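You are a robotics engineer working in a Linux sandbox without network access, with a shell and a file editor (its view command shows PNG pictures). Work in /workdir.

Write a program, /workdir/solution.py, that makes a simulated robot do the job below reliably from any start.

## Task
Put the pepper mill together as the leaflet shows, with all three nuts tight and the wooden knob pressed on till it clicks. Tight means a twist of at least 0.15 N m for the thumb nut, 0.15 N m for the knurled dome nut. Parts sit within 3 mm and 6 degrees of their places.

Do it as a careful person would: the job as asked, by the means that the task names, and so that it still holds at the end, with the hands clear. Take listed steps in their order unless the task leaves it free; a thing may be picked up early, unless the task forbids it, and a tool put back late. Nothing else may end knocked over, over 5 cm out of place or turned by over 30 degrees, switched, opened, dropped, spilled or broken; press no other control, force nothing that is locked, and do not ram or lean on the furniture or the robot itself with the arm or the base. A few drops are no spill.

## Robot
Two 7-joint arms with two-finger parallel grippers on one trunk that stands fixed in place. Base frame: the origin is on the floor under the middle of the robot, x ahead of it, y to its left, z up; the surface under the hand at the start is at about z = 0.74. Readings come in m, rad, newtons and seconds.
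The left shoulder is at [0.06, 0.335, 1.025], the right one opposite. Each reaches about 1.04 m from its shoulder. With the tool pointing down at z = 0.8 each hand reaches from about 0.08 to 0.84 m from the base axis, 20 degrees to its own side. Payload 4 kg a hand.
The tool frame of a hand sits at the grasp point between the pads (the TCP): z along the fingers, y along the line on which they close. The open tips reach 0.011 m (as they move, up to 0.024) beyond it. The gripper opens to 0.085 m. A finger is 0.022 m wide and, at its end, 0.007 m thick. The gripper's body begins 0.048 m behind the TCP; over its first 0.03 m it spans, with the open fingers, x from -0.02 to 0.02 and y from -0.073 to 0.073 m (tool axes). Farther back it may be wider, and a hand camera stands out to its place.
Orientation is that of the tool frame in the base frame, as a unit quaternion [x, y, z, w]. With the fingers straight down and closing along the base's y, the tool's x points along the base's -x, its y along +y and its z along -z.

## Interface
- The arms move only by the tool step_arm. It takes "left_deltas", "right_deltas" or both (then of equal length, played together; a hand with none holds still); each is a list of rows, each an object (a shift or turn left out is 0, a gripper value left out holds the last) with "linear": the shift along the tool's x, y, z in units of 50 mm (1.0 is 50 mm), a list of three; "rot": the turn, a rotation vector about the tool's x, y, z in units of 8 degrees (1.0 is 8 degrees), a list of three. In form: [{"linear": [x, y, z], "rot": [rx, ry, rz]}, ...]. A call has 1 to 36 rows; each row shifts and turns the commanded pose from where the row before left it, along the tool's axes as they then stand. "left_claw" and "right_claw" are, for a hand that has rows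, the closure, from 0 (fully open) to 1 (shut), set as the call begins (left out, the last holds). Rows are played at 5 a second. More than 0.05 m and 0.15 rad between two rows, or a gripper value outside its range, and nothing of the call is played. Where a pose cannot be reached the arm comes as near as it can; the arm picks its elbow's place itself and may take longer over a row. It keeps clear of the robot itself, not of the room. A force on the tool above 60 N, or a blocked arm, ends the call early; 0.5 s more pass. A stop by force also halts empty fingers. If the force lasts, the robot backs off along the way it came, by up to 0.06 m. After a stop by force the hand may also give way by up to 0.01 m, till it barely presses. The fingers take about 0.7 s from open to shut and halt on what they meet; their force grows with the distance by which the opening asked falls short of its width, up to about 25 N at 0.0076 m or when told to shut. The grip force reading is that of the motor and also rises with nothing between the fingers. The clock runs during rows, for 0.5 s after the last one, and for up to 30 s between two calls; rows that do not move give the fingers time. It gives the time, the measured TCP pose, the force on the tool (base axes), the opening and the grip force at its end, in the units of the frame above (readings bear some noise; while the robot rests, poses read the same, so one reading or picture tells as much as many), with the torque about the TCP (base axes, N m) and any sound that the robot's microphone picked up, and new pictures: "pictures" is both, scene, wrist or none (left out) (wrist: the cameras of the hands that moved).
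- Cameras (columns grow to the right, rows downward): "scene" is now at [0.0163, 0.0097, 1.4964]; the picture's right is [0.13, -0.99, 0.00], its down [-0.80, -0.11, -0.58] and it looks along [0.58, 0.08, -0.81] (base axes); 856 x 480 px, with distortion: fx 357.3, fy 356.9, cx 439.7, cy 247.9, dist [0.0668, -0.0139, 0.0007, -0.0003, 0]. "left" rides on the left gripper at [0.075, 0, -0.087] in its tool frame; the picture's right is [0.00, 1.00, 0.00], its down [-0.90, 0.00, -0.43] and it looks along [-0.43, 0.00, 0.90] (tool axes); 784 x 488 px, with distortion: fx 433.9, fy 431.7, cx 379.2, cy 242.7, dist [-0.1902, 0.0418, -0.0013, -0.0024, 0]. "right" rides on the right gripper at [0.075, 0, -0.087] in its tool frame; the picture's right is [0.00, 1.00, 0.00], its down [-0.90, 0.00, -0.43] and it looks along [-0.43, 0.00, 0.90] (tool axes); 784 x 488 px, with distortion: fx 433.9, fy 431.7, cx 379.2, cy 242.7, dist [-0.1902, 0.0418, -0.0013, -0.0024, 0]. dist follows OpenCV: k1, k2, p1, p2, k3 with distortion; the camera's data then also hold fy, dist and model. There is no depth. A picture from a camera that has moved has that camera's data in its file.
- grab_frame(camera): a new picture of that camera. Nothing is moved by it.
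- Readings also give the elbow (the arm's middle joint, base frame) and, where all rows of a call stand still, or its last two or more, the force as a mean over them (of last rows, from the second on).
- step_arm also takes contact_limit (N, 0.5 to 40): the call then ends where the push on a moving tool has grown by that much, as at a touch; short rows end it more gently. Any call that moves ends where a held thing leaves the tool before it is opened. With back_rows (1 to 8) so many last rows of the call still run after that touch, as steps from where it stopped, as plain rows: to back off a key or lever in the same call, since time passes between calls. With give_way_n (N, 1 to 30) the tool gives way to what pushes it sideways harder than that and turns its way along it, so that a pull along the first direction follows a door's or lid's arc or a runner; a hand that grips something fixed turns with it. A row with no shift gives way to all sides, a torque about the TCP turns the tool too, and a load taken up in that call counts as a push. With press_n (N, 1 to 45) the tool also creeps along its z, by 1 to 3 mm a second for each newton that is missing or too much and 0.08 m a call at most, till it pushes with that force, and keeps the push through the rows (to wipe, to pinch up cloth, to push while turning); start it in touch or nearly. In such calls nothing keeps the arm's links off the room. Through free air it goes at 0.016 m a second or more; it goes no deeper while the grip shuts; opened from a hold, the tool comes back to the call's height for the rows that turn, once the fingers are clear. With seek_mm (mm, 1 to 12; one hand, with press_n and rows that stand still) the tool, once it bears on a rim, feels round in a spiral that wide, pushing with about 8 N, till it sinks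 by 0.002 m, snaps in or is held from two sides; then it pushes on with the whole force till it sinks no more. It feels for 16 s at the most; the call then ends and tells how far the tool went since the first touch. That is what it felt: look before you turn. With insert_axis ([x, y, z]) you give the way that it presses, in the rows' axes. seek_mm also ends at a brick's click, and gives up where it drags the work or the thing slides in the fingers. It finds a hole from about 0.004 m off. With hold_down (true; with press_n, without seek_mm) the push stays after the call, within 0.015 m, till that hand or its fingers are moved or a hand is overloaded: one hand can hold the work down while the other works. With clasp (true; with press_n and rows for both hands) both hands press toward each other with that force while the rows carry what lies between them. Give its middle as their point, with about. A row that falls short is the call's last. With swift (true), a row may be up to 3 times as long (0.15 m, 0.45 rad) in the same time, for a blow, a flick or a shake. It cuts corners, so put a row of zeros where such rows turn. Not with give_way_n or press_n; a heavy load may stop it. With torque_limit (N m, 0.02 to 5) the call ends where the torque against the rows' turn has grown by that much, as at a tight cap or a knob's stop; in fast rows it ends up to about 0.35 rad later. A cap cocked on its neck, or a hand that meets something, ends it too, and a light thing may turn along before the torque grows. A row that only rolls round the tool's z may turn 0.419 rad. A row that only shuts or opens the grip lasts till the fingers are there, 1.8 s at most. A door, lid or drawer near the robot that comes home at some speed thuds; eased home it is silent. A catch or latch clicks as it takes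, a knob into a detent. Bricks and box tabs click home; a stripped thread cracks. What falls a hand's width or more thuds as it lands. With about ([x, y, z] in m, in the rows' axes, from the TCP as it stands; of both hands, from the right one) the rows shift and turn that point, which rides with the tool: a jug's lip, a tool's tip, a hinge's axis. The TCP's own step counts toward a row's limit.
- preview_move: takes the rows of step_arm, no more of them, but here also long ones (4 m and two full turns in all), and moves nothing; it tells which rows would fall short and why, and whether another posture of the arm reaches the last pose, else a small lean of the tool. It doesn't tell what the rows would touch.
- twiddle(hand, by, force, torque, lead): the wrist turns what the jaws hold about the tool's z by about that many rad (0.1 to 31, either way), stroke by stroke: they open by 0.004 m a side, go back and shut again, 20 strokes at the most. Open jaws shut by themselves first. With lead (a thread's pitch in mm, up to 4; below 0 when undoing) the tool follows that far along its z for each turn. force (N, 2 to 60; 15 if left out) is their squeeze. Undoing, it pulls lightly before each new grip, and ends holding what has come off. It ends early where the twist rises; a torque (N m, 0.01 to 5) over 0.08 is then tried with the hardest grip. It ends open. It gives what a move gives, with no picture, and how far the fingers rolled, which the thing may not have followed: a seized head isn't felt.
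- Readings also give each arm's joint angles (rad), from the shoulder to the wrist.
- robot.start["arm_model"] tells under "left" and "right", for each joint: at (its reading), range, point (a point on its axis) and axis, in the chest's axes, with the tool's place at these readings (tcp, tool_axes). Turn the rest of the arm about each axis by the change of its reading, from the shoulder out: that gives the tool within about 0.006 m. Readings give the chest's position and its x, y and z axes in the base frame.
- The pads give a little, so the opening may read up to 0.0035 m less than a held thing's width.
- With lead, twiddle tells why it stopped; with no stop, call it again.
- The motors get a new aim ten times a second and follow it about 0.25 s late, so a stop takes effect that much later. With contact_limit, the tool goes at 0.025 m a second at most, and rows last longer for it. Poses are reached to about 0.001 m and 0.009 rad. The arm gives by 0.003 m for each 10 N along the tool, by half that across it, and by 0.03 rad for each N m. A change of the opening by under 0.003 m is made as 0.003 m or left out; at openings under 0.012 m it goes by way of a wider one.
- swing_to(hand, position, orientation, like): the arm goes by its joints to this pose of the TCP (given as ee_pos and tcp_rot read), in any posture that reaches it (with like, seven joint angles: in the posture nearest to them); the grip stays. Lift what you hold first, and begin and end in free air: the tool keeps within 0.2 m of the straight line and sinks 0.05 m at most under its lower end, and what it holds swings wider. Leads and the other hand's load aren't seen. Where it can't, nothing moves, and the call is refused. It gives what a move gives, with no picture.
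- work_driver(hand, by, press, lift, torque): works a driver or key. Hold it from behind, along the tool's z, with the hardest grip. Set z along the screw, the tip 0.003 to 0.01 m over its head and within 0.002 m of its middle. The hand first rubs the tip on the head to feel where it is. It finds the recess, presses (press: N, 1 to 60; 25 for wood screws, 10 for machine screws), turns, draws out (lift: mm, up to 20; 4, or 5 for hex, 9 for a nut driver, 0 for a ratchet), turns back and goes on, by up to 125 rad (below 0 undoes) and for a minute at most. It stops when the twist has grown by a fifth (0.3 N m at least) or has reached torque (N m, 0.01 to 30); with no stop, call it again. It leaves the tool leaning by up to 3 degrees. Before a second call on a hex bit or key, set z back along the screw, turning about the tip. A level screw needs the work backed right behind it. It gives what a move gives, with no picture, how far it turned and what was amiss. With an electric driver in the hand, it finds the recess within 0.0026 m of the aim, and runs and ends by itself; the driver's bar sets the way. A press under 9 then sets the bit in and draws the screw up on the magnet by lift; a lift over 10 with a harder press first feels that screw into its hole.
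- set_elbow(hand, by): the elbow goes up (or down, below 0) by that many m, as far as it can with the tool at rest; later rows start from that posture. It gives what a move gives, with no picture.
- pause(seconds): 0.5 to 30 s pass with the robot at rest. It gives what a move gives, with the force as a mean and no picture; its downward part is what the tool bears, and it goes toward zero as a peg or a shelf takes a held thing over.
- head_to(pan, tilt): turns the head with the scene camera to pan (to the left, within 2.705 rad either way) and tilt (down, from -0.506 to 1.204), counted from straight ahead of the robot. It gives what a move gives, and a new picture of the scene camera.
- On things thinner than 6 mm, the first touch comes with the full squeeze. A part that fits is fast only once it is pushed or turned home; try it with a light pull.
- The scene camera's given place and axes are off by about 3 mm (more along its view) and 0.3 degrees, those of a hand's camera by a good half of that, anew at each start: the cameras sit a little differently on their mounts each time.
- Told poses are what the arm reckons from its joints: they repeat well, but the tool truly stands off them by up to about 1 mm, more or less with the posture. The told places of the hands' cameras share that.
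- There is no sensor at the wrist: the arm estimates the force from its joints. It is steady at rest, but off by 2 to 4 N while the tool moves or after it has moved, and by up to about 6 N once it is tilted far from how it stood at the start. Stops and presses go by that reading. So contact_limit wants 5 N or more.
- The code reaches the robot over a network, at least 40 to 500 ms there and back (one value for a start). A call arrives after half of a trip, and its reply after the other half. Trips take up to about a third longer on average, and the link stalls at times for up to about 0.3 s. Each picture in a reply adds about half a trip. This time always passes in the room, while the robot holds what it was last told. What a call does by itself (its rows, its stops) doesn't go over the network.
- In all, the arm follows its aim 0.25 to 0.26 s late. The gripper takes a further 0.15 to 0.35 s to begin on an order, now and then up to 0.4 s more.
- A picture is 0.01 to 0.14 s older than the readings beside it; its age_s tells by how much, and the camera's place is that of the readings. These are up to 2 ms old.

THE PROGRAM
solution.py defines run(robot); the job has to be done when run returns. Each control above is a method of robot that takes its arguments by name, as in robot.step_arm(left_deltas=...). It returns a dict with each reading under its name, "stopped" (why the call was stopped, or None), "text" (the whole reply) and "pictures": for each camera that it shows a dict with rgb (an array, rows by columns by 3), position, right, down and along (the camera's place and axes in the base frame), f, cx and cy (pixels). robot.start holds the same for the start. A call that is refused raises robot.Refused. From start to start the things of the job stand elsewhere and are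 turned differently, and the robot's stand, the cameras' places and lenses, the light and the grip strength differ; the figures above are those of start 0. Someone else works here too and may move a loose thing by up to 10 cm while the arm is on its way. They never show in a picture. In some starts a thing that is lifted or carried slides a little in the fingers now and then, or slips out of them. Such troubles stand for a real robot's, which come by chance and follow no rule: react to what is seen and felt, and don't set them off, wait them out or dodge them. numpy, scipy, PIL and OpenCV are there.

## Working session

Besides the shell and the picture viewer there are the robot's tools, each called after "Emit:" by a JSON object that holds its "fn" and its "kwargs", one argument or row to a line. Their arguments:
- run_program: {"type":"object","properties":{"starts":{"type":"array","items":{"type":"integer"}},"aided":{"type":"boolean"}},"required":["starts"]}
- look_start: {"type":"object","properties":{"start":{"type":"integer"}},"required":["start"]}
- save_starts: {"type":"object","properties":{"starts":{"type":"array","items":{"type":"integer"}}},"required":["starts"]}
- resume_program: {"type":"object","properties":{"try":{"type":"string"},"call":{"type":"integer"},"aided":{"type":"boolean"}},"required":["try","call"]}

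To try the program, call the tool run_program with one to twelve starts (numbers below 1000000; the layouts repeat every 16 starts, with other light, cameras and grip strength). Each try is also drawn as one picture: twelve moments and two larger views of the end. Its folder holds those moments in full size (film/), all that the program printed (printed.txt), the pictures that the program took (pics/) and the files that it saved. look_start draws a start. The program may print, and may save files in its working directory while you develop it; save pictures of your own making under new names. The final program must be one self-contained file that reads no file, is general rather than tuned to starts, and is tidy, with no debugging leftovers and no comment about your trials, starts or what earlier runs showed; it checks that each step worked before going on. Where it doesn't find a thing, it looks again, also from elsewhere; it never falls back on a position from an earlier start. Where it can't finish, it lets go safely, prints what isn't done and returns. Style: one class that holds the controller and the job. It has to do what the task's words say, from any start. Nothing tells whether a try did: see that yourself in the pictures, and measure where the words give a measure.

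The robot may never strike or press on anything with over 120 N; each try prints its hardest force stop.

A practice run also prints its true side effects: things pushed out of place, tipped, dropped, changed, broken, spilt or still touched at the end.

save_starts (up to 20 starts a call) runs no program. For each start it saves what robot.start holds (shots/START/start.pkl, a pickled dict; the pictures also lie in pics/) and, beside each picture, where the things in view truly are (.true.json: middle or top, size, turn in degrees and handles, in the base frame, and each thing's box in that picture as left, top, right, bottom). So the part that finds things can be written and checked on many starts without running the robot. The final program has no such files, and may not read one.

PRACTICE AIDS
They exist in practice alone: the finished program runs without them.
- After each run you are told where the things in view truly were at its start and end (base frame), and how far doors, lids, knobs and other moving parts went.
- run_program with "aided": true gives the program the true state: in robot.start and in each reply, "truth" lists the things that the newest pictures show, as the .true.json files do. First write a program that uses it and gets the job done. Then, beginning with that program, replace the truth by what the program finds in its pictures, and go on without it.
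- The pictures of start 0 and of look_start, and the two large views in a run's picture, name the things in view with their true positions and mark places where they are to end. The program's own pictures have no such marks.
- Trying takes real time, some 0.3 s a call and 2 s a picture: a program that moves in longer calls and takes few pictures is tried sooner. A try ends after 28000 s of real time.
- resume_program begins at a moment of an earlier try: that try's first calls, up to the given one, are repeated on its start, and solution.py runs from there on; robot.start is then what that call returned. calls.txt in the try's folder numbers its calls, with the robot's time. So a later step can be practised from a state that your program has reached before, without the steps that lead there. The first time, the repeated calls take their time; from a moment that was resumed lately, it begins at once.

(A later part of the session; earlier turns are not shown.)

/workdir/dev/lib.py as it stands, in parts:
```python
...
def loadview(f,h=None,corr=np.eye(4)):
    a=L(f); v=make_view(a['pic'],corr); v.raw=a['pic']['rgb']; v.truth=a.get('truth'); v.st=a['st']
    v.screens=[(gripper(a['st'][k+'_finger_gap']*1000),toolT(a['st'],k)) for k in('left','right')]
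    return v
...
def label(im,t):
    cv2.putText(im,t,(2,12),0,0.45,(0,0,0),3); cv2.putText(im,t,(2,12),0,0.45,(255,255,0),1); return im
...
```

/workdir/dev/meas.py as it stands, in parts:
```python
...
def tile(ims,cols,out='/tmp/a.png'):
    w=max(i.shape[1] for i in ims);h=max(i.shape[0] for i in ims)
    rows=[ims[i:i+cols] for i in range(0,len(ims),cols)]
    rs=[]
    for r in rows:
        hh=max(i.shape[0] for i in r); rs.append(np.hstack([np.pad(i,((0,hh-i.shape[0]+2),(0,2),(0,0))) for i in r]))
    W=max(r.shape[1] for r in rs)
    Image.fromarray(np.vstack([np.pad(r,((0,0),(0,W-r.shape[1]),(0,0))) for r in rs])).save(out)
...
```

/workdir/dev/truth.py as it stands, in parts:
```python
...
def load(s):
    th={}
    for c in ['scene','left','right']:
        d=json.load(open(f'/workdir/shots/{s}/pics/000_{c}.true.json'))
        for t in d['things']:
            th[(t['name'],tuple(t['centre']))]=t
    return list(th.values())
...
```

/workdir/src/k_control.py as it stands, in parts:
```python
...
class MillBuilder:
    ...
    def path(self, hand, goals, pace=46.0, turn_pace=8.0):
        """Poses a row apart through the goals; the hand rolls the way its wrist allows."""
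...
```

```bash
cd /workdir; grep '#\|STOP' runs/009_start2/log.txt | cut -c1-260 | head -90
```

```text
   # left 0.825206493594884 [-0.4 -0.2 -1.2]
   # right 0.7989664522663342 [1.  0.1 0.5]
   # CHECKPOINT drawer 10
   # fit drawer [-0.9  0.1 -0.7] 0.44392372664080076
   # settle [ 0.6 -0.1  0.6] [ 0.1 -0.2 -0.3]
   # gripped 7.7 [21.9  3.7 43.2] [21.   3.  41.1]
   # gauge [ 1.2  0.7  1.2 -0.  -0.  -0.4] [ 0.6  0.6 -1.   0.4 -0.9 -0.2] [ 0.4 -0.7  0.6  0.   0.2  0.4] [0. 0. 0. 0.]
   # settle [-1.   0.9  2.1] [-0.1 -0.  -0.2]
   # settle [ 0.2 -0.1 -0.2] [-0.1  0.1 -0.2]
   # [  -0.1 -101.4   10. ]
   # [  0.8 -85.7  33. ] [-1.2  1.2 -1. ]
   # truth flush case [-0.3  4.8 66.7] -85.0 0 [0.74, 0.875]
   # truth flush drawer [ -1.7 -11.1  24.7] -85.0 0 [0.748, 0.782]
   # [  0.3 -84.2  33.1] [-3.5 -1.3  0.4]
   # truth -85 case [-1.3  5.9 66.7] -86.0 0 [0.74, 0.875]
   # truth -85 drawer [ -1.6 -10.1  24.7] -86.0 0 [0.748, 0.782]
   # [  0.9 -80.8  33.1] [-3.  -0.2  1. ]
   # truth -82 case [-1.   8.9 66.7] -85.0 0 [0.74, 0.875]
   # truth -82 drawer [-1.3 -6.1 24.7] -85.0 0 [0.748, 0.782]
   # [  0.1 -77.8  33.3] [-2.8  0.7  2.6]
   # truth -79 case [-0.8 11.9 66.7] -85.0 0 [0.74, 0.875]
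   # truth -79 drawer [-2.  -3.1 24.7] -85.0 0 [0.748, 0.782]
   # truth drawer case [-0.8 11.9 66.7] -85.0 0 [0.74, 0.875]
   # truth drawer drawer [-2.  -3.1 24.7] -85.0 0 [0.748, 0.782]
   # CHECKPOINT shaft 42
   # fit shaft [ 0.6 -0.2 -0.1] 0.6232052690447246
   # settle [-1.2 -0.6  1. ] [ 0.1  0.2 -0. ]
   # gripped 10.1 [ 0.7 -0.4 86.8] [ 0.   0.  87.1]
   # CHECKPOINT heldshaft 52
   # gauge [ 0.2  0.9 -0.7 -0.1 -0.1 -0. ] [ 0.   1.1  0.4 -0.1 -0.2 -0. ] [ 0.8 -0.8  0.  -0.  -0.1 -0. ] [0. 0. 0. 0.]
   # settle [-1.6 -0.1  1.5] [ 0.2  0.2 -0.2]
   # settle [ 0.3 -0.1  0.5] [-0.2 -0.2  0.1]
   # CHECKPOINT overshaft 57
   # down shaft 66 -> [-1.2  0.  66. ] [ 0.1  1.  -0.4] None
59 t=82.0 w=187 step_arm down<simple<main {'left_deltas': 18, 'contact_limit': 6} l:[571.4, 25.0, 891.2] F[-0.4, 1.1, 2.9] g10.1/33.1 q67=[1.215, 0.881] STOP stopped in row 4 (left hand): the force on the tool changed by as much as was asked; the commanded pos
   # down shaft 40 -> [-1.1  0.1 65.1] [-0.4  1.1  2.9] stopped in row 4 (left hand): the force on the tool changed by as much as was asked; the commanded pose now lies on the row's line, as far along as the tool got
   # truth shaft case [-0.9 10.9 67.4] -85.0 0 [0.74, 0.875]
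   # truth shaft drawer [-2.2 -4.  25.4] -85.0 0 [0.748, 0.782]
   # truth shaft shaft [ -2.7  -0.  119.4] -175.0 0 [0.804, 0.913]
   # CHECKPOINT bridge 64
   # fit bridge [ 0.5 -0.8  0.1] 0.781189336334738
   # settle [ 0.8 -0.3  0.3] [ 0.1 -0.   0.1]
   # gripped 24.0 [ 0.5  0.2 21.2] [ 0.   0.  21.7]
   # CHECKPOINT heldbridge 74
   # gauge [ 0.5  1.5 -1.   0.  -0.1 -0. ] [ 1.5  1.4 -0.1 -0.2 -0.2 -0.2] [ 2.   0.3  2.2 -0.2  0.1  0. ] [ 0.   0.2 -0.1 -0. ]
   # settle [-0.6  0.1  0.2] [-0.2  0.2  0.5]
   # settle [0.3 0.1 0.4] [-0.2  0.2  0. ]
   # settle [ 0.3 -0.1 -0.4] [ 0.3 -0.4 -0.1]
   # CHECKPOINT overbridge 80
   # down bridge 138 -> [ -0.4  -0.1 137.7] [ 0.8  0.6 -0.6] None
82 t=115.4 w=270 step_arm down<simple<main {'right_deltas': 19, 'contact_limit': 6} r:[572.8, 26.6, 896.1] F[0.5, 0.2, 1.2] g24.0/32.2 q67=[1.379, 0.744] STOP stopped in row 5 (right hand): the force on the tool changed by as much as was asked; the commanded p
   # down bridge 110 -> [ -1.3   0.6 136.2] [0.5 0.2 1.2] stopped in row 5 (right hand): the force on the tool changed by as much as was asked; the commanded pose now lies on the row's line, as far along as the tool got
   # truth bridge case [-1.3  9.5 68.4] -85.0 0 [0.74, 0.875]
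   # truth bridge drawer [-2.7 -5.5 26.4] -85.0 0 [0.748, 0.782]
   # truth bridge shaft [ -3.9 -12.4 105.4] 174.0 4 [0.789, 0.899]
   # truth bridge bridge [ -4.2 -14.4  80.4] 96.0 0 [0.815, 0.823]
   # CHECKPOINT bush 87
   # fit bush [ 1.2 -0.1 -0.6] 0.830531717844177
   # settle [ 0.1  0.5 -0.7] [ 0.2 -0.4 -0.1]
   # gripped 22.8 [-0.2 -0.3 33.7] [ 0.   0.  33.8]
   # CHECKPOINT heldbush 97
   # gauge [-0.2 -1.1 -0.7 -0.  -0.1  0.2] [ 0.1  0.8 -0.1  0.5 -0.2  0. ] [-0.9  0.4  1.5 -0.1 -0.   0.1] [ 0.6 -0.5  0.5 -0. ]
   # shaft tip [0.7 0.5]
   # settle [ 0.2  0.5 -0.1] [ 0.3 -0.1 -0. ]
   # settle [ 0.1 -0.3 -0. ] [-0.1 -0.  -0. ]
   # settle [ 0.2 -0.3  0.2] [-0.1 -0.1 -0. ]
   # CHECKPOINT overbush 104
105 t=141.8 w=333 step_arm down<simple<main {'right_deltas': 14, 'contact_limit': 6} r:[573.4, 24.7, 923.0] F[0.3, -0.5, 1.7] g22.8/33.2 q67=[1.426, 0.803] STOP stopped in row 10 (right hand): the force on the tool changed by as much as was asked; the commande
   # down bush 135 -> [  0.2   1.2 151.2] [ 0.3 -0.5  1.7] stopped in row 10 (right hand): the force on the tool changed by as much as was asked; the commanded pose now lies on the row's line, as far along as the tool got
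   # truth bush case [-1.  10.5 69.1] -85.0 0 [0.74, 0.875]
   # truth bush drawer [-2.4 -4.4 27.1] -85.0 0 [0.748, 0.782]
   # truth bush shaft [ -4.7 -12.3 106.1] 174.0 5 [0.789, 0.899]
   # truth bush bridge [ -3.9 -13.3  81.1] 96.0 0 [0.815, 0.823]
   # truth bush bush [ 8.4 14.7 72.1] 22.0 120 [0.792, 0.828]
   # CHECKPOINT collar 110
   # fit collar [ 1.6 -0.4 -0.6] 0.7484545812360056
   # settle [ 0.2  1.4 -1.3] [0.4 0.1 0.1]
   # gripped 33.6 [ 0.2 -0.2 25.3] [ 0.   0.  25.1]
   # CHECKPOINT heldcollar 120
   # gauge [ 0.4  0.5 -0.4  0.  -0.1 -0.1] [ 1.8  0.9 -0.6  0.7 -0.   0. ] [ 1.6  0.7  1.6 -0.1  0.1 -0.1] [ 1.2 -0.2  1.3 -0. ]
   # shaft tip [3.  0.8]
   # settle [0.6 0.4 0. ] [ 0.3  0.4 -0. ]
   # settle [-0.5  0.7  0. ] [-0.1 -0.2 -0. ]
   # settle [-0.1 -1.1  0.2] [-0.1 -0.2 -0. ]
   # CHECKPOINT overcollar 127
128 t=170.8 w=409 step_arm down<simple<main {'right_deltas': 25, 'contact_limit': 6} r:[573.1, 23.5, 921.9] F[0.5, -0.3, 1.6] g33.6/33.1 q67=[1.393, 0.871] STOP stopped in row 8 (right hand): the force on the tool changed by as much as was asked; the commanded
   # down collar 126 -> [  2.7   0.6 158.5] [ 0.5 -0.3  1.6] stopped in row 8 (right hand): the force on the tool changed by as much as was asked; the commanded pose now lies on the row's line, as far along as the tool got
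   # truth collar case [-1.3 10.  69.5] -85.0 0 [0.74, 0.875]
   # truth collar drawer [-2.8 -4.9 27.5] -85.0 0 [0.748, 0.782]
   # truth collar shaft [ -5.  -12.8 106.5] 174.0 5 [0.789, 0.899]
```

```bash
cd /workdir; grep '#\|STOP\|twiddle\|press_n' runs/009_start7/log.txt | grep -v settle | cut -c1-330 | grep -v 'truth.*\(shaft\|bridge\|case\)' | tail -70; cat dev/lib.py dev/meas.py dev/gv.py
```

```text
   # truth dome bush [ -1.9   1.  123.1] 91.0 0 [0.855, 0.872]
   # truth dome collar [ -2.8   1.4 136.1] -57.0 0 [0.872, 0.88]
   # truth dome crank [ 35.4   1.9 150.2] -58.0 8 [0.87, 0.91]
   # truth dome dome [ -3.7   1.6 164.1] 78.0 2 [0.894, 0.914]
162 t=282.6 w=641 twiddle tw<dome<main {'hand': 'left', 'by': 3, 'force': 15, 'lead': 1.0} l:[580.1, 17.2, 920.1] F[3.7, -0.7, -0.5] g37.5/0.0 q67=[1.326, 1.199]  fingers rolled: 3.002 strokes: 3
   # tw [ -2.5   2.  180.2] (array([-0.3,  0.5,  0. ]), 70.46271477817223)
   # truth  bush [ -2.8   1.5 123.1] 90.0 0 [0.855, 0.872]
   # truth  collar [ -2.8   1.4 136.1] -59.0 0 [0.872, 0.88]
   # truth  crank [ 35.8   0.5 150.2] -60.0 8 [0.87, 0.91]
   # truth  dome [ -3.7   1.6 164.1] -87.0 2 [0.894, 0.914]
164 t=343.9 w=797 twiddle tw<dome<main {'hand': 'left', 'by': 31, 'force': 15, 'torque': 0.25, 'lead': 1.0} l:[580.5, 17.6, 919.3] F[2.6, 0.4, -0.4] g35.6/0.0 q67=[1.384, 2.812]  fingers rolled: 14.312 strokes: 6
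   # tw [ -2.6   2.5 179.4] (array([-1.3,  0.9,  0. ]), -30.017827353317372)
   # truth  bush [ -2.8   1.5 123.1] 88.0 0 [0.855, 0.872]
   # truth  collar [ -2.8   1.4 136.1] -62.0 0 [0.872, 0.88]
   # truth  crank [ 35.8   0.5 150.2] -60.0 8 [0.87, 0.91]
   # truth  dome [ -3.2   2.5 162.1] 175.0 2 [0.892, 0.912]
166 t=416.3 w=969 twiddle tw<dome<main {'hand': 'left', 'by': 31, 'force': 15, 'torque': 0.25, 'lead': 1.0} l:[581.1, 17.0, 916.7] F[2.1, 0.4, -0.1] g35.6/0.0 q67=[1.389, 2.822]  fingers rolled: 15.708 strokes: 6
   # tw [ -1.8   2.7 176.8] (array([-1.4,  1.4,  0. ]), -30.2689500441106)
   # truth  bush [ -1.9   1.  123.1] 89.0 1 [0.855, 0.872]
   # truth  collar [ -1.4   1.7 136.1] -62.0 3 [0.871, 0.881]
   # truth  crank [ 37.1   0.8 151.2] -60.0 5 [0.873, 0.908]
   # truth  dome [ -1.5   1.5 159.1] -6.0 1 [0.889, 0.909]
168 t=456.4 w=1084 twiddle tw<dome<main {'hand': 'left', 'by': 31, 'force': 15, 'torque': 0.25, 'lead': 1.0} l:[581.3, 15.9, 916.6] F[1.2, -0.5, -0.2] g35.6/0.0 q67=[1.318, 0.867] STOP the twist at the wrist rose to the torque asked for fingers rolled: 5.009 strokes: 4 stopped: the twist at the wrist rose to the torque asked for
   # tw [ -0.7   2.3 176.7] (array([-1. ,  1.3,  0. ]), 93.24076398059582)
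   # truth  bush [ -1.4   1.8 124.1] 89.0 2 [0.855, 0.873]
   # truth  collar [ -0.6   1.2 136.1] -61.0 2 [0.871, 0.881]
   # truth  crank [ 37.1   0.8 151.2] -60.0 4 [0.875, 0.907]
   # truth  dome [ -0.1   1.8 158.1] 73.0 2 [0.888, 0.908]
   # truth dome bush [ -1.9   1.  124.1] 90.0 2 [0.855, 0.873]
   # truth dome collar [ -0.6   1.2 136.1] -60.0 2 [0.871, 0.881]
   # truth dome crank [ 37.1   0.8 151.2] -59.0 3 [0.875, 0.907]
   # truth dome dome [ -0.1   1.8 158.1] 73.0 2 [0.888, 0.908]
   # CHECKPOINT knob 177
   # fit knob [-1.4 -0.4  0.2] 0.7199258306809533
   # gripped 29.7 [ 0.1  0.3 38.3] [ 0.   0.  38.3]
   # gauge [-1.4  0.9  0.4  0.1  0.2  0.1] [-0.8 -0.8  0.3 -0.5  0.4 -0. ] [-0.3 -0.3  3.2 -0.2 -0.1 -0.4] [0.  0.4 1.3 0. ]
   # CHECKPOINT overknob 194
195 t=509.8 w=1167 step_arm down<knob<main {'right_deltas': 27, 'contact_limit': 6} r:[623.5, -51.2, 927.4] F[0.4, 0.0, 2.3] g29.1/22.7 q67=[1.655, 1.211] STOP stopped in row 26 (right hand): the force on the tool changed by as much as was asked; the commanded pose now lies on the row's line, as far along as the tool got stopped
   # down knob 143 -> [ 78.6   0.9 149.6] [0.4 0.  2.3] stopped in row 26 (right hand): the force on the tool changed by as much as was asked; the commanded pose now lies on the row's line, as far along as the tool got
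   # truth  bush [ -0.   -0.2 123.7] 91.0 2 [0.855, 0.872]
   # truth  collar [ -0.1  -0.3 135.7] -59.0 2 [0.872, 0.881]
   # truth  crank [ 37.4  -6.5 151.8] -66.0 2 [0.877, 0.907]
   # truth  dome [  0.6  -1.  157.7] 66.0 2 [0.888, 0.908]
   # truth  knob [ 76.8   1.5 166.1] -177.0 1 [0.888, 0.923]
197 t=512.5 w=1174 step_arm knob<main {'right_deltas': 6, 'press_n': 10} r:[623.7, -52.2, 924.6] F[0.0, -1.4, 8.8] g29.1/22.7 q67=[1.649, 1.206] 
   # 10 [ 79.7   0.5 146.8] [ 0.  -1.4  8.8] ['left_mean force', 'right_mean force', "right joints allow a turn about the tool's z of"]
   # truth  bush [ -0.   -0.2 123.7] 91.0 2 [0.855, 0.873]
   # truth  collar [  0.7  -0.8 135.7] -59.0 2 [0.871, 0.881]
   # truth  crank [ 38.8  -6.2 150.9] -66.0 4 [0.875, 0.907]
   # truth  dome [  0.6  -1.  157.7] 66.0 2 [0.888, 0.908]
   # truth  knob [ 77.7   1.  163.1] -177.0 1 [0.886, 0.92]
199 t=515.1 w=1183 step_arm knob<main {'right_deltas': 6, 'press_n': 20} r:[624.8, -52.3, 921.9] F[0.4, -2.6, 19.7] g29.1/22.5 q67=[1.642, 1.206] 
   # 20 [ 80.5   1.5 144.1] [ 0.4 -2.6 19.7] ['left_mean force', 'right_mean force', "right joints allow a turn about the tool's z of"]
   # truth  bush [ -0.   -0.2 123.7] 91.0 2 [0.854, 0.873]
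   # truth  collar [  0.7  -0.9 136.7] -59.0 6 [0.871, 0.882]
   # truth  crank [ 38.8  -6.2 149.9] -66.0 6 [0.872, 0.908]
   # truth  dome [  1.5  -1.6 157.7] 67.0 3 [0.888, 0.909]
   # truth  knob [ 78.2   1.9 160.2] -177.0 1 [0.883, 0.918]
201 t=517.8 w=1191 step_arm knob<main {'right_deltas': 6, 'press_n': 30} r:[624.9, -52.8, 920.4] F[0.5, -3.5, 29.6] g29.1/22.7 q67=[1.635, 1.203] 
   # 30 [ 81.    1.4 142.6] [ 0.5 -3.5 29.6] ['left_mean force', 'right_mean force', "right joints allow a turn about the tool's z of"]
   # truth  bush [ -0.   -0.2 123.7] 91.0 3 [0.854, 0.873]
   # truth  collar [  0.7  -0.9 136.7] -59.0 6 [0.87, 0.883]
   # truth  crank [ 38.8  -6.2 148.9] -66.0 7 [0.87, 0.908]
   # truth  dome [  2.   -0.7 157.7] 67.0 3 [0.888, 0.909]
   # truth  knob [ 78.8   2.7 159.2] -177.0 1 [0.881, 0.916]
   # truth knob bush [ -0.9   0.3 122.7] 92.0 0 [0.855, 0.872]
   # truth knob collar [ -0.1  -0.3 135.7] -52.0 0 [0.872, 0.88]
   # truth knob crank [ 36.3  -8.2 152.8] -70.0 2 [0.878, 0.907]
   # truth knob dome [ -0.2  -0.5 157.7] 64.0 2 [0.888, 0.908]
   # CHECKPOINT end 207
import glob,pickle,sys,time,json
for f in sorted(glob.glob('/workdir/src/[a-y]_*.py')): exec(compile(open(f).read(),f,'exec'))
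from meas import L,tile
np.set_printoptions(precision=2,suppress=True,linewidth=200)
NAMES={'pepper mill case':'case','mill drawer':'drawer','square outer burr':'burr','mill shaft':'shaft','cone burr':'cone','copper hopper':'hopper','mill bridge':'bridge','brass bush':'bush','steel collar':'collar','mill crank':'crank','thumb nut':'nut','knurled dome nut':'dome','wooden crank knob':'knob'}
MID={'case':(0,5,67.5),'drawer':(0,44.5,17),'burr':(0,0,15),'shaft':(0,0,54.5),'cone':(0,0,21),'hopper':(0,0,20),'bridge':(0,0,4),'bush':(0,0,8.5),'collar':(0,0,4),'crank':(37.5,0,13),'nut':(0,0,7),'dome':(0,0,9.5),'knob':(0,0,17)}
def tpose(t):
    k=NAMES[t['name']]; return pose(np.array(t['centre'])*1000)@turn(Z*t['yaw'])@pose(-np.array(MID[k],float))
def toolT(st,h): return pose(np.array(st[h+'_ee_pos'])*1000,Rotation.from_quat(st[h+'_tcp_rot']).as_matrix())
def loadview(f,h=None,corr=np.eye(4)):
    a=L(f); v=make_view(a['pic'],corr); v.raw=a['pic']['rgb']; v.truth=a.get('truth'); v.st=a['st']
    v.screens=[(gripper(a['st'][k+'_finger_gap']*1000),toolT(a['st'],k)) for k in('left','right')]
    return v
def overlay(v,things,size=420,pad=12,screens=(),gamma=0.7,box=None,dots=True):
    pts=[]
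    for k,(s,T) in enumerate(things):
        p,w=outline(v,s,T,[*screens,*things[:k],*things[k+1:]])
        if len(p):
            px,n=in_picture(v,T,s.edges[p]); o,c=nearest_edges(v,px,n,2.0); pts.append(np.c_[px,o,c])
    pts=np.concatenate(pts) if pts else np.array([[392,244,0,0.]])
    lo,hi=(pts[:,:2].min(0)-pad,pts[:,:2].max(0)+pad) if box is None else (np.array(box[:2]),np.array(box[2:]))
    k=size/max(hi-lo); c=(lo+hi)/2; wh=np.ceil((hi-lo)*k).astype(int)
    M=np.array([[-k,0,wh[0]/2+k*c[0]],[0,-k,wh[1]/2+k*c[1]]])
    im=cv2.warpAffine((255*(v.raw/255.)**gamma).astype(np.uint8),M,tuple(wh),flags=cv2.INTER_CUBIC)
    for x,y,o,cl in pts if dots else []:
        q=M@[x,y,1]; cv2.circle(im,(int(q[0]*16),int(q[1]*16)),16,(0,255,0) if abs(o)<0.8 and cl>0.3 else (255,0,255) if cl>0.3 else (0,120,255),-1,cv2.LINE_AA,4)
    return im
def label(im,t):
    cv2.putText(im,t,(2,12),0,0.45,(0,0,0),3); cv2.putText(im,t,(2,12),0,0.45,(255,255,0),1); return im
def show(T): return f"p{T[:3,3]} tilt {angle(T[:3,2],Z):.1f} yaw {bearing(T[:3,0]):.1f}"

def startview(s,h):
    st=pickle.load(open(f'/workdir/shots/{s}/start.pkl','rb')); v=make_view(st['pictures'][h]); v.raw=st['pictures'][h]['rgb']; v.st=st; return v
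class Off(MillBuilder):
    """offline: a recorded run"""
    def __init__(s,d):
        s.d=d; s.files=sorted(glob.glob(d+'/v[0-9]*.pkl')); s.mount={h:np.eye(4) for h in HANDS}; s.cache={}
        s.cal={}
        for h in HANDS:
            vs=[s.view(f) for f in s.files if f[-5]==h[0]][:3]; s.cal[h]=s.calibrate(h,vs)
    def view(s,f):
        if f not in s.cache:
            if len(s.cache)>30: s.cache.clear()
            a=L(f); s.state=a['st']; cam={'l':'left','r':'right','s':'scene'}[f[-5]]
            v=s.view_of(cam,a['pic']); v.raw=a['pic']['rgb']; v.truth=a['truth']; v.st=a['st']; v.who=a['who']; v.n=int(f[-8:-5]); s.cache[f]=v
        return s.cache[f]
    def at(s,n,c=''):
        return s.view([f for f in s.files if int(f[-8:-5])==n and c in f[-5]][0])
    def pairs(s):
        ls=[l.split() for l in open(s.d+'/printed.txt') if l[0].isdigit()]
        for a,b in zip(ls[::2],ls[1::2]):
            vs=[s.at(int(a[0])),s.at(int(b[0]))]
            c=on_level(vs[0],vs[0].centre,755)[0]
            t=min([t for t in vs[0].truth if NAMES.get(t['name'])==a[2]],key=lambda t:norm(np.array(t['centre'])*1000-c))
            yield a[2],vs,t
import numpy as np, cv2, pickle
from scipy.spatial.transform import Rotation as Rot
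from PIL import Image
def L(f):
    a=pickle.load(open(f if f.endswith('.pkl') else f+'.pkl','rb'))
    if 'png' in a['pic']: a['pic']['rgb']=cv2.imdecode(a['pic']['png'],1)
    return a
def proj(pic,P):
    R=np.stack([pic['right'],pic['down'],pic['along']]); q=(P-pic['position'])@R.T
    x,y=q[...,0]/q[...,2],q[...,1]/q[...,2]; k1,k2,p1,p2,k3=pic['dist']; r=x*x+y*y; g=1+r*(k1+r*(k2+r*k3))
    return np.stack([pic['f']*(x*g+2*p1*x*y+p2*(r+2*x*x))+pic['cx'],pic['fy']*(y*g+p1*(r+2*y*y)+2*p2*x*y)+pic['cy']],-1)
def rect(pic,o,u,v,ur,vr,s=6,step=10,gamma=1):
    """plane o+a*u+b*v (mm), grid every step mm; v is up"""
    a=np.arange(ur[0],ur[1],1/s); b=np.arange(vr[1],vr[0],-1/s)
    P=np.asarray(o)+(a[None,:,None]*np.asarray(u)+b[:,None,None]*np.asarray(v))/1000
    m=proj(pic,P).astype(np.float32); im=cv2.remap(pic['rgb'],m[...,0],m[...,1],cv2.INTER_CUBIC)
    im=(255*(im/255.)**gamma).astype(np.uint8)
    ov=im.copy()
    for x in range(int(np.ceil(ur[0]/step))*step,int(ur[1]),step):
        c=int(round((x-ur[0])*s)); cv2.line(ov,(c,0),(c,im.shape[0]),(0,255,255),1); cv2.putText(im,str(x),(c+2,10),0,0.35,(0,255,0),1);cv2.putText(ov,str(x),(c+2,10),0,0.35,(0,255,0),1)
    for y in range(int(np.ceil(vr[0]/step))*step,int(vr[1]),step):
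        c=int(round((vr[1]-y)*s)); cv2.line(ov,(0,c),(im.shape[1],c),(0,255,255),1); cv2.putText(im,str(y),(2,c-2),0,0.35,(0,255,0),1);cv2.putText(ov,str(y),(2,c-2),0,0.35,(0,255,0),1)
    return cv2.addWeighted(im,0.65,ov,0.35,0)
def tile(ims,cols,out='/tmp/a.png'):
    w=max(i.shape[1] for i in ims);h=max(i.shape[0] for i in ims)
    rows=[ims[i:i+cols] for i in range(0,len(ims),cols)]
    rs=[]
    for r in rows:
        hh=max(i.shape[0] for i in r); rs.append(np.hstack([np.pad(i,((0,hh-i.shape[0]+2),(0,2),(0,0))) for i in r]))
    W=max(r.shape[1] for r in rs)
    Image.fromarray(np.vstack([np.pad(r,((0,0),(0,W-r.shape[1]),(0,0))) for r in rs])).save(out)
def tool(st,h): return np.array(st[h+'_ee_pos']),Rot.from_quat(st[h+'_tcp_rot']).as_matrix()
from lib import *
def gv(d,n,size=640,dots=True,only=None):
    g=pickle.load(open(f'{d}/g{n:03d}.pkl','rb')); ims=[]
    for i,m in enumerate((n-1,n)):
        v=loadview(glob.glob(f'{d}/v{m:03d}?.pkl')[0]); v.T=g['cams'][i]
        ims.append(overlay(v,[(SHAPES[k],T) for k,T in g['th']],size,dots=dots))
    return ims
if __name__=='__main__':
    d='../runs/'+sys.argv[1]; ims=[]
    for n in sys.argv[2:]: ims+=gv(d,int(n))
    tile(ims,2)
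```

```bash
cd /workdir; ls runs/009_start2 | head -30; ls runs/009_start2/film; grep -n 'drawer' runs/009_start2/log.txt | grep -v '#' | cut -c1-200 | tail -22; cat start0/pics/000_scene.json | head -40; ls start0 start0/pics
```

```text
calls.txt
ck_bridge_64.pkl
ck_bush_87.pkl
ck_collar_110.pkl
ck_crank_133.pkl
ck_dome_156.pkl
ck_drawer_10.pkl
ck_end_212.pkl
ck_heldbridge_74.pkl
ck_heldbush_97.pkl
ck_heldcollar_120.pkl
ck_heldcrank_143.pkl
ck_helddome_166.pkl
ck_heldshaft_52.pkl
ck_knob_185.pkl
ck_ondome_175.pkl
ck_overbridge_80.pkl
ck_overbush_104.pkl
ck_overcollar_127.pkl
ck_overcrank_150.pkl
ck_overdome_173.pkl
ck_overknob_199.pkl
ck_overshaft_57.pkl
ck_shaft_42.pkl
film
film.png
g024.pkl
g055.pkl
g077.pkl
g100.pkl
00_0s.png
01_14s.png
02_36s.png
03_56s.png
04_76s.png
05_98s.png
06_122s.png
07_145s.png
08_174s.png
09_209s.png
10_252s.png
11_284s.png
27:21 t=36.2 w=77 step_arm drawer<main {'left_deltas': 36, 'right_deltas': 36} l:[396.0, 56.9, 928.4] F[1.0, 1.2, -1.2] g6.7/32.9 q67=[0.995, 0.431] r:[548.6, -99.1, 885.3] F[2.6, -2.3, 0.6] g85.2/0.2
28:22 t=37.8 w=82 step_arm drawer<main {'left_deltas': 5, 'right_deltas': 5} l:[387.7, 29.5, 790.6] F[-0.5, 2.0, 1.1] g6.7/32.7 q67=[0.63, 0.529] r:[548.6, -99.1, 885.3] F[2.1, -2.8, 0.6] g85.2/0.0 q6
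29:23 t=37.8 w=84 grab_frame gauge<drawer<main {'camera': 'left'} 
30:24 t=37.8 w=88 grab_frame gauge<drawer<main {'camera': 'right'} 
32:25 t=39.5 w=90 step_arm drawer<main {'left_deltas': 1} l:[401.4, 31.2, 793.1] F[-1.2, -1.6, 1.6] g6.7/32.8 q67=[0.689, 0.559] 
34:26 t=40.3 w=91 step_arm settle<drawer<main {'left_deltas': 1} l:[400.2, 32.2, 795.4] F[-0.5, 0.5, -0.6] g6.7/32.5 q67=[0.689, 0.559] 
36:27 t=43.9 w=98 step_arm drawer<main {'left_deltas': 15, 'contact_limit': 7} l:[470.7, 38.0, 795.2] F[-0.6, 0.2, -0.8] g6.7/33.0 q67=[0.799, 0.674] 
38:28 t=43.9 w=100 grab_frame drawer<main {'camera': 'right'} 
39:29 t=45.8 w=103 step_arm set_fingers<drawer<main {'left_deltas': 1, 'left_claw': 0.788} l:[470.6, 37.9, 795.4] F[-0.6, 0.3, -0.2] g18.0/0.2 q67=[0.798, 0.674] 
40:30 t=46.7 w=104 step_arm drawer<main {'left_deltas': 1} l:[470.9, 38.3, 840.7] F[0.4, 0.9, -0.2] g18.0/0.1 q67=[0.902, 0.689] 
41:31 t=50.2 w=109 step_arm drawer<main {'left_deltas': 14, 'left_claw': 1.0} l:[423.6, 11.7, 773.5] F[-0.6, -0.1, 1.8] g0.0/25.6 q67=[0.67, -0.661] 
42:32 t=53.5 w=116 step_arm drawer<main {'left_deltas': 13, 'contact_limit': 8} l:[485.9, 16.4, 773.3] F[-1.2, 1.2, -1.0] g0.0/25.7 q67=[0.773, -0.595] 
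44:33 t=53.5 w=118 grab_frame drawer<main {'camera': 'right'} 
47:34 t=54.8 w=120 step_arm drawer<main {'left_deltas': 2} l:[487.3, 17.0, 773.4] F[-3.5, -1.3, 0.4] g0.0/23.5 q67=[0.775, -0.592] 
49:35 t=54.8 w=122 grab_frame drawer<main {'camera': 'right'} 
52:36 t=56.1 w=124 step_arm drawer<main {'left_deltas': 2} l:[490.8, 16.7, 773.4] F[-3.0, -0.2, 1.0] g0.0/22.5 q67=[0.784, -0.59] 
54:37 t=56.1 w=127 grab_frame drawer<main {'camera': 'right'} 
57:38 t=57.2 w=130 step_arm drawer<main {'left_deltas': 1} l:[493.7, 17.7, 773.6] F[-2.8, 0.7, 2.6] g0.0/23.0 q67=[0.787, -0.586] 
59:39 t=57.2 w=132 grab_frame drawer<main {'camera': 'right'} 
62:40 t=58.9 w=134 step_arm drawer<main {'left_deltas': 4} l:[453.7, 14.3, 888.8] F[-1.0, 1.4, 1.0] g0.0/25.9 q67=[0.995, -0.646] 
63:41 t=58.9 w=136 grab_frame drawer<main {'camera': 'left'} 
64:42 t=58.9 w=138 grab_frame drawer<main {'camera': 'right'} 
{"position": [0.0163, 0.0097, 1.4964], "right": [0.1332, -0.9911, 0.0], "down": [-0.8041, -0.1081, -0.5846], "along": [0.5794, 0.0779, -0.8113], "f": 357.3, "cx": 439.7, "cy": 247.9, "fy": 356.9, "dist": [0.0668, -0.0139, 0.0007, -0.0003, 0], "model": "radial", "age_s": 0.04}start0:
pics

start0/pics:
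000_left.json
000_left.png
000_right.json
000_right.png
000_scene.json
000_scene.png
```

```bash
cd /workdir/dev; cat > /tmp/x.py <<'E'
from lib import *
ims=[]
for n in (28,33,39,42):
    v=loadview(glob.glob(f'../runs/009_start2/v{n:03d}r.pkl')[0])
    im=(255*(v.raw/255.)**0.7).astype(np.uint8)[::-1,::-1].copy(); ims.append(label(im,str(n)))
tile(ims,2)
E
PYTHONPATH=. python3 /tmp/x.py
```

```text
Traceback (most recent call last):
  File "/tmp/x.py", line 1, in <module>
    from lib import *
  File "/workdir/dev/lib.py", line 2, in <module>
    for f in sorted(glob.glob('/workdir/src/[a-y]_*.py')): exec(compile(open(f).read(),f,'exec'))
                                                           ~~~~^^^^^^^^^^^^^^^^^^^^^^^^^^^^^^^^^^
  File "/workdir/src/a_geometry.py", line 8, in <module>
    import cv2
ModuleNotFoundError: No module named 'cv2'
```

View /tmp/a.png

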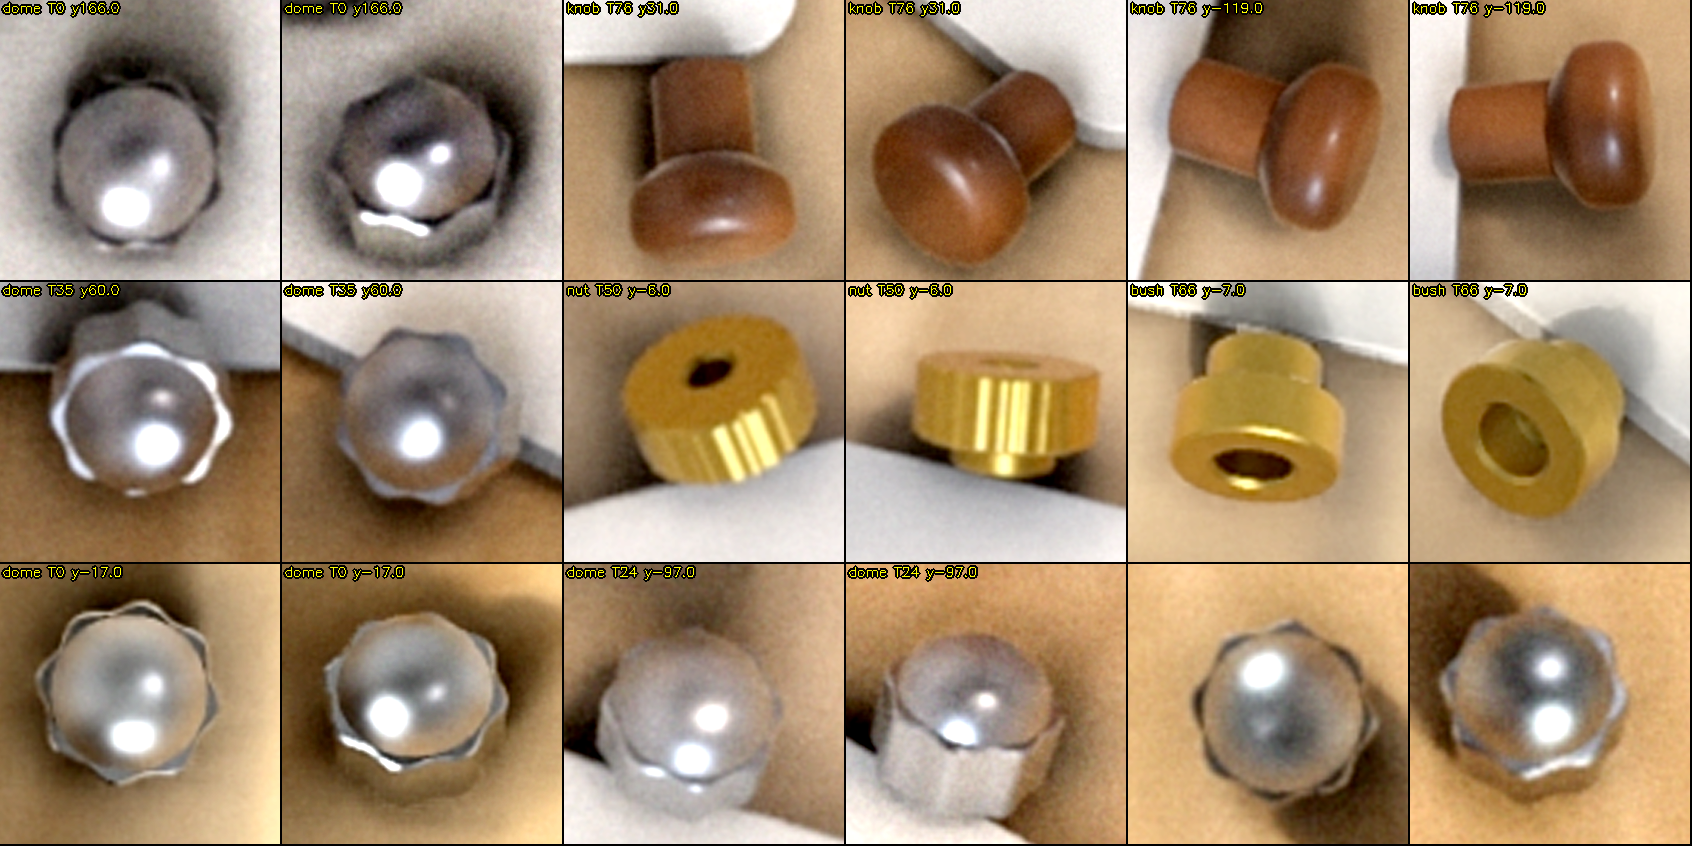

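View /workdir/start0/pics/000_scene.png

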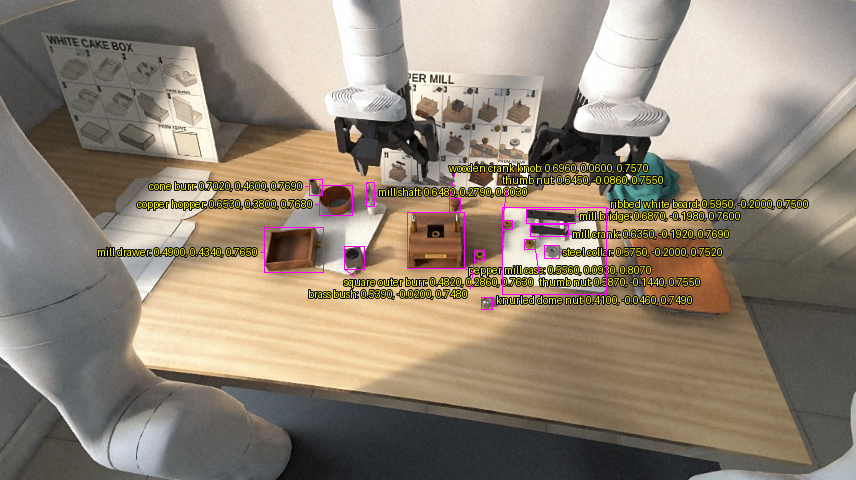

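```bash
cd /workdir/dev; echo $PYTHONPATH; cat > /usr/local/bin/py <<'E' 2>/dev/null || true
E
cat > /workdir/dev/py <<'E'
#!/bin/bash
cd /workdir/dev; PYTHONPATH=/workdir/dev:$PYTHONPATH exec python3 "$@"
E
chmod +x /workdir/dev/py; rm -f /usr/local/bin/py 2>/dev/null; ./py /tmp/x.py
```

```text
(no output)
```

View /tmp/a.png

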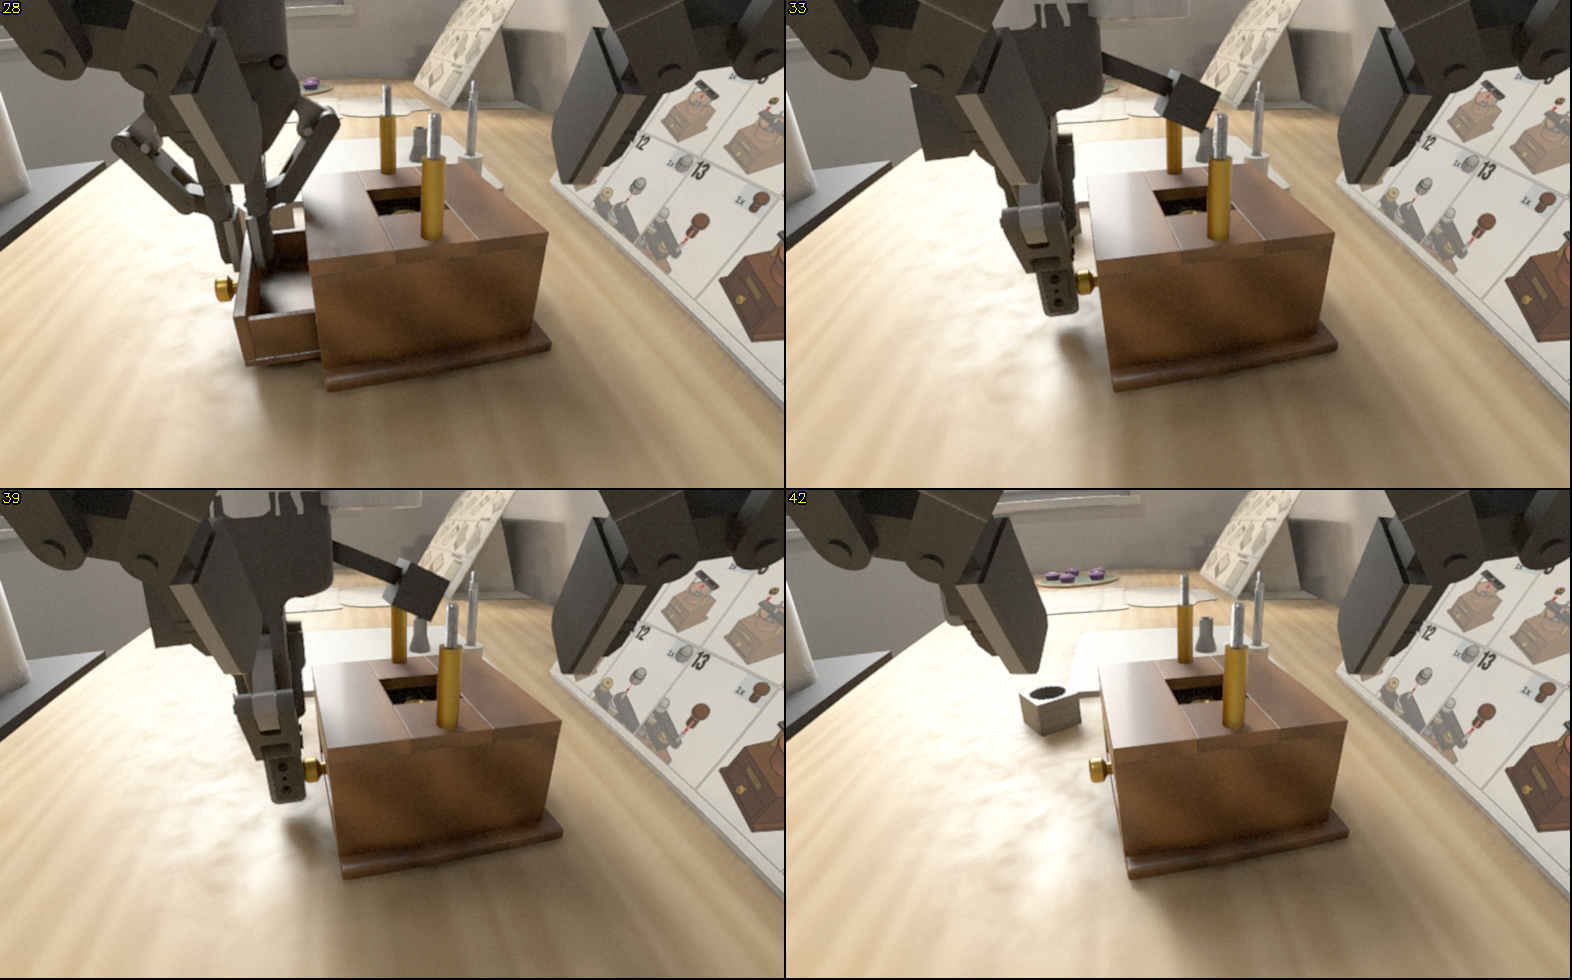

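```bash
cd /workdir; ls pics runs/002_start0 runs/002_start0/pics runs/003_start0 | head -80; python3 - <<'E'
import json
t=json.load(open('/workdir/shots/0/pics/000_scene.true.json')) if __import__('os').path.exists('/workdir/shots/0/pics/000_scene.true.json') else None
print(__import__('glob').glob('/workdir/shots/0/*'),__import__('glob').glob('/workdir/shots/0/pics/*'))
for x in (t if isinstance(t,list) else t.get('things',t)): print(x)
E
```

```text
pics:

runs/002_start0:
calls.txt
film
film.png
leaf0.pkl
leaf0.png
leaf1.pkl
leaf1.png
leaf2.pkl
leaf2.png
leaf3.pkl
leaf3.png
leaf4.pkl
leaf4.png
leaf5.pkl
leaf5.png
pics
printed.txt
solution.py

runs/002_start0/pics:
000_left.json
000_left.png
000_right.json
000_right.png
000_scene.json
000_scene.png
003_left.json
003_left.png
006_left.json
006_left.png
008_left.json
008_left.png
010_left.json
010_left.png
013_left.json
013_left.png
015_left.json
015_left.png

runs/003_start0:
burr0.pkl
burr0.png
burr1.pkl
burr1.png
bush1.pkl
bush1.png
calls.txt
case0.pkl
case0.png
case1.pkl
case1.png
case2.pkl
case2.png
cone0.pkl
cone0.png
cone1.pkl
cone1.png
dome1.pkl
dome1.png
drawer0.pkl
drawer0.png
drawer1.pkl
drawer1.png
film
film.png
hopper0.pkl
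hopper0.png
hopper1.pkl
hopper1.png
leaf0.pkl
leaf0.png
leaf1.pkl
leaf1.png
leaf2.pkl
leaf2.png
leaf3.pkl
leaf3.png
['/workdir/shots/0/start.pkl', '/workdir/shots/0/pics'] ['/workdir/shots/0/pics/000_scene.png', '/workdir/shots/0/pics/000_left.json', '/workdir/shots/0/pics/000_left.png', '/workdir/shots/0/pics/000_scene.json', '/workdir/shots/0/pics/000_scene.true.json', '/workdir/shots/0/pics/000_right.true.json', '/workdir/shots/0/pics/000_right.png', '/workdir/shots/0/pics/000_left.true.json', '/workdir/shots/0/pics/000_right.json']
{'name': 'pepper mill case', 'centre': [0.556, 0.093, 0.807], 'size': [0.14, 0.13, 0.135], 'yaw': -82.0, 'tilt': 0, 'foot_top_z': [0.74, 0.875], 'box': [407, 212, 464, 268]}
{'name': 'mill drawer', 'centre': [0.49, 0.434, 0.765], 'size': [0.102, 0.125, 0.034], 'yaw': 15.0, 'tilt': 0, 'foot_top_z': [0.748, 0.782], 'box': [264, 227, 323, 272]}
{'name': 'square outer burr', 'centre': [0.482, 0.286, 0.763], 'size': [0.04, 0.04, 0.03], 'yaw': 20.0, 'tilt': 0, 'foot_top_z': [0.748, 0.778], 'box': [344, 246, 364, 269]}
{'name': 'mill shaft', 'centre': [0.648, 0.279, 0.803], 'size': [0.01, 0.01, 0.109], 'yaw': -99.0, 'tilt': 0, 'foot_top_z': [0.748, 0.857], 'box': [366, 182, 374, 206]}
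{'name': 'cone burr', 'centre': [0.702, 0.46, 0.769], 'size': [0.028, 0.026, 0.042], 'yaw': 162.0, 'tilt': 0, 'foot_top_z': [0.748, 0.79], 'box': [309, 179, 322, 195]}
{'name': 'copper hopper', 'centre': [0.653, 0.38, 0.768], 'size': [0.085, 0.083, 0.04], 'yaw': -99.0, 'tilt': 0, 'foot_top_z': [0.748, 0.788], 'box': [319, 185, 352, 215]}
{'name': 'mill bridge', 'centre': [0.687, -0.198, 0.76], 'size': [0.126, 0.024, 0.008], 'yaw': -90.0, 'tilt': 0, 'foot_top_z': [0.756, 0.764], 'box': [526, 209, 575, 223]}
{'name': 'brass bush', 'centre': [0.539, -0.02, 0.748], 'size': [0.023, 0.022, 0.017], 'yaw': 118.0, 'tilt': 0, 'foot_top_z': [0.74, 0.757], 'box': [474, 250, 484, 260]}
{'name': 'steel collar', 'centre': [0.575, -0.2, 0.752], 'size': [0.034, 0.032, 0.008], 'yaw': -90.0, 'tilt': 0, 'foot_top_z': [0.748, 0.756], 'box': [544, 245, 559, 258]}
{'name': 'mill crank', 'centre': [0.635, -0.192, 0.769], 'size': [0.097, 0.022, 0.026], 'yaw': -90.0, 'tilt': 0, 'foot_top_z': [0.756, 0.782], 'box': [530, 224, 568, 236]}
{'name': 'thumb nut', 'centre': [0.645, -0.086, 0.755], 'size': [0.025, 0.025, 0.014], 'yaw': -44.0, 'tilt': 0, 'foot_top_z': [0.748, 0.762], 'box': [502, 220, 512, 229]}
{'name': 'thumb nut', 'centre': [0.587, -0.144, 0.755], 'size': [0.025, 0.025, 0.014], 'yaw': 100.0, 'tilt': 0, 'foot_top_z': [0.748, 0.762], 'box': [524, 239, 535, 249]}
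{'name': 'knurled dome nut', 'centre': [0.41, -0.046, 0.749], 'size': [0.025, 0.025, 0.019], 'yaw': -45.0, 'tilt': 0, 'foot_top_z': [0.74, 0.759], 'box': [481, 297, 492, 309]}
{'name': 'wooden crank knob', 'centre': [0.696, 0.06, 0.757], 'size': [0.03, 0.03, 0.034], 'yaw': -33.0, 'tilt': 0, 'foot_top_z': [0.74, 0.774], 'box': [449, 198, 460, 212]}
{'name': 'ribbed white board', 'centre': [0.595, -0.2, 0.75], 'size': [0.24, 0.24, 0.02], 'yaw': -90.0, 'tilt': 0, 'foot_top_z': [0.74, 0.76], 'box': [502, 207, 606, 294]}
```

```bash
cd /workdir/dev; cat > /tmp/x.py <<'E'
from lib import *
ims=[]
for f in sorted(glob.glob('../runs/003_start0/leaf*.png')):
    im=cv2.imread(f)[:,:,::-1]; print(f,im.shape); ims.append(label(cv2.resize(im[::-1,::-1].copy(),None,fx=.6,fy=.6),f[-9:]))
tile(ims,3)
E
./py /tmp/x.py
```

```text
../runs/003_start0/leaf0.png (488, 784, 3)
../runs/003_start0/leaf1.png (488, 784, 3)
../runs/003_start0/leaf2.png (488, 784, 3)
../runs/003_start0/leaf3.png (488, 784, 3)
../runs/003_start0/leaf4.png (488, 784, 3)
../runs/003_start0/leaf5.png (488, 784, 3)
```

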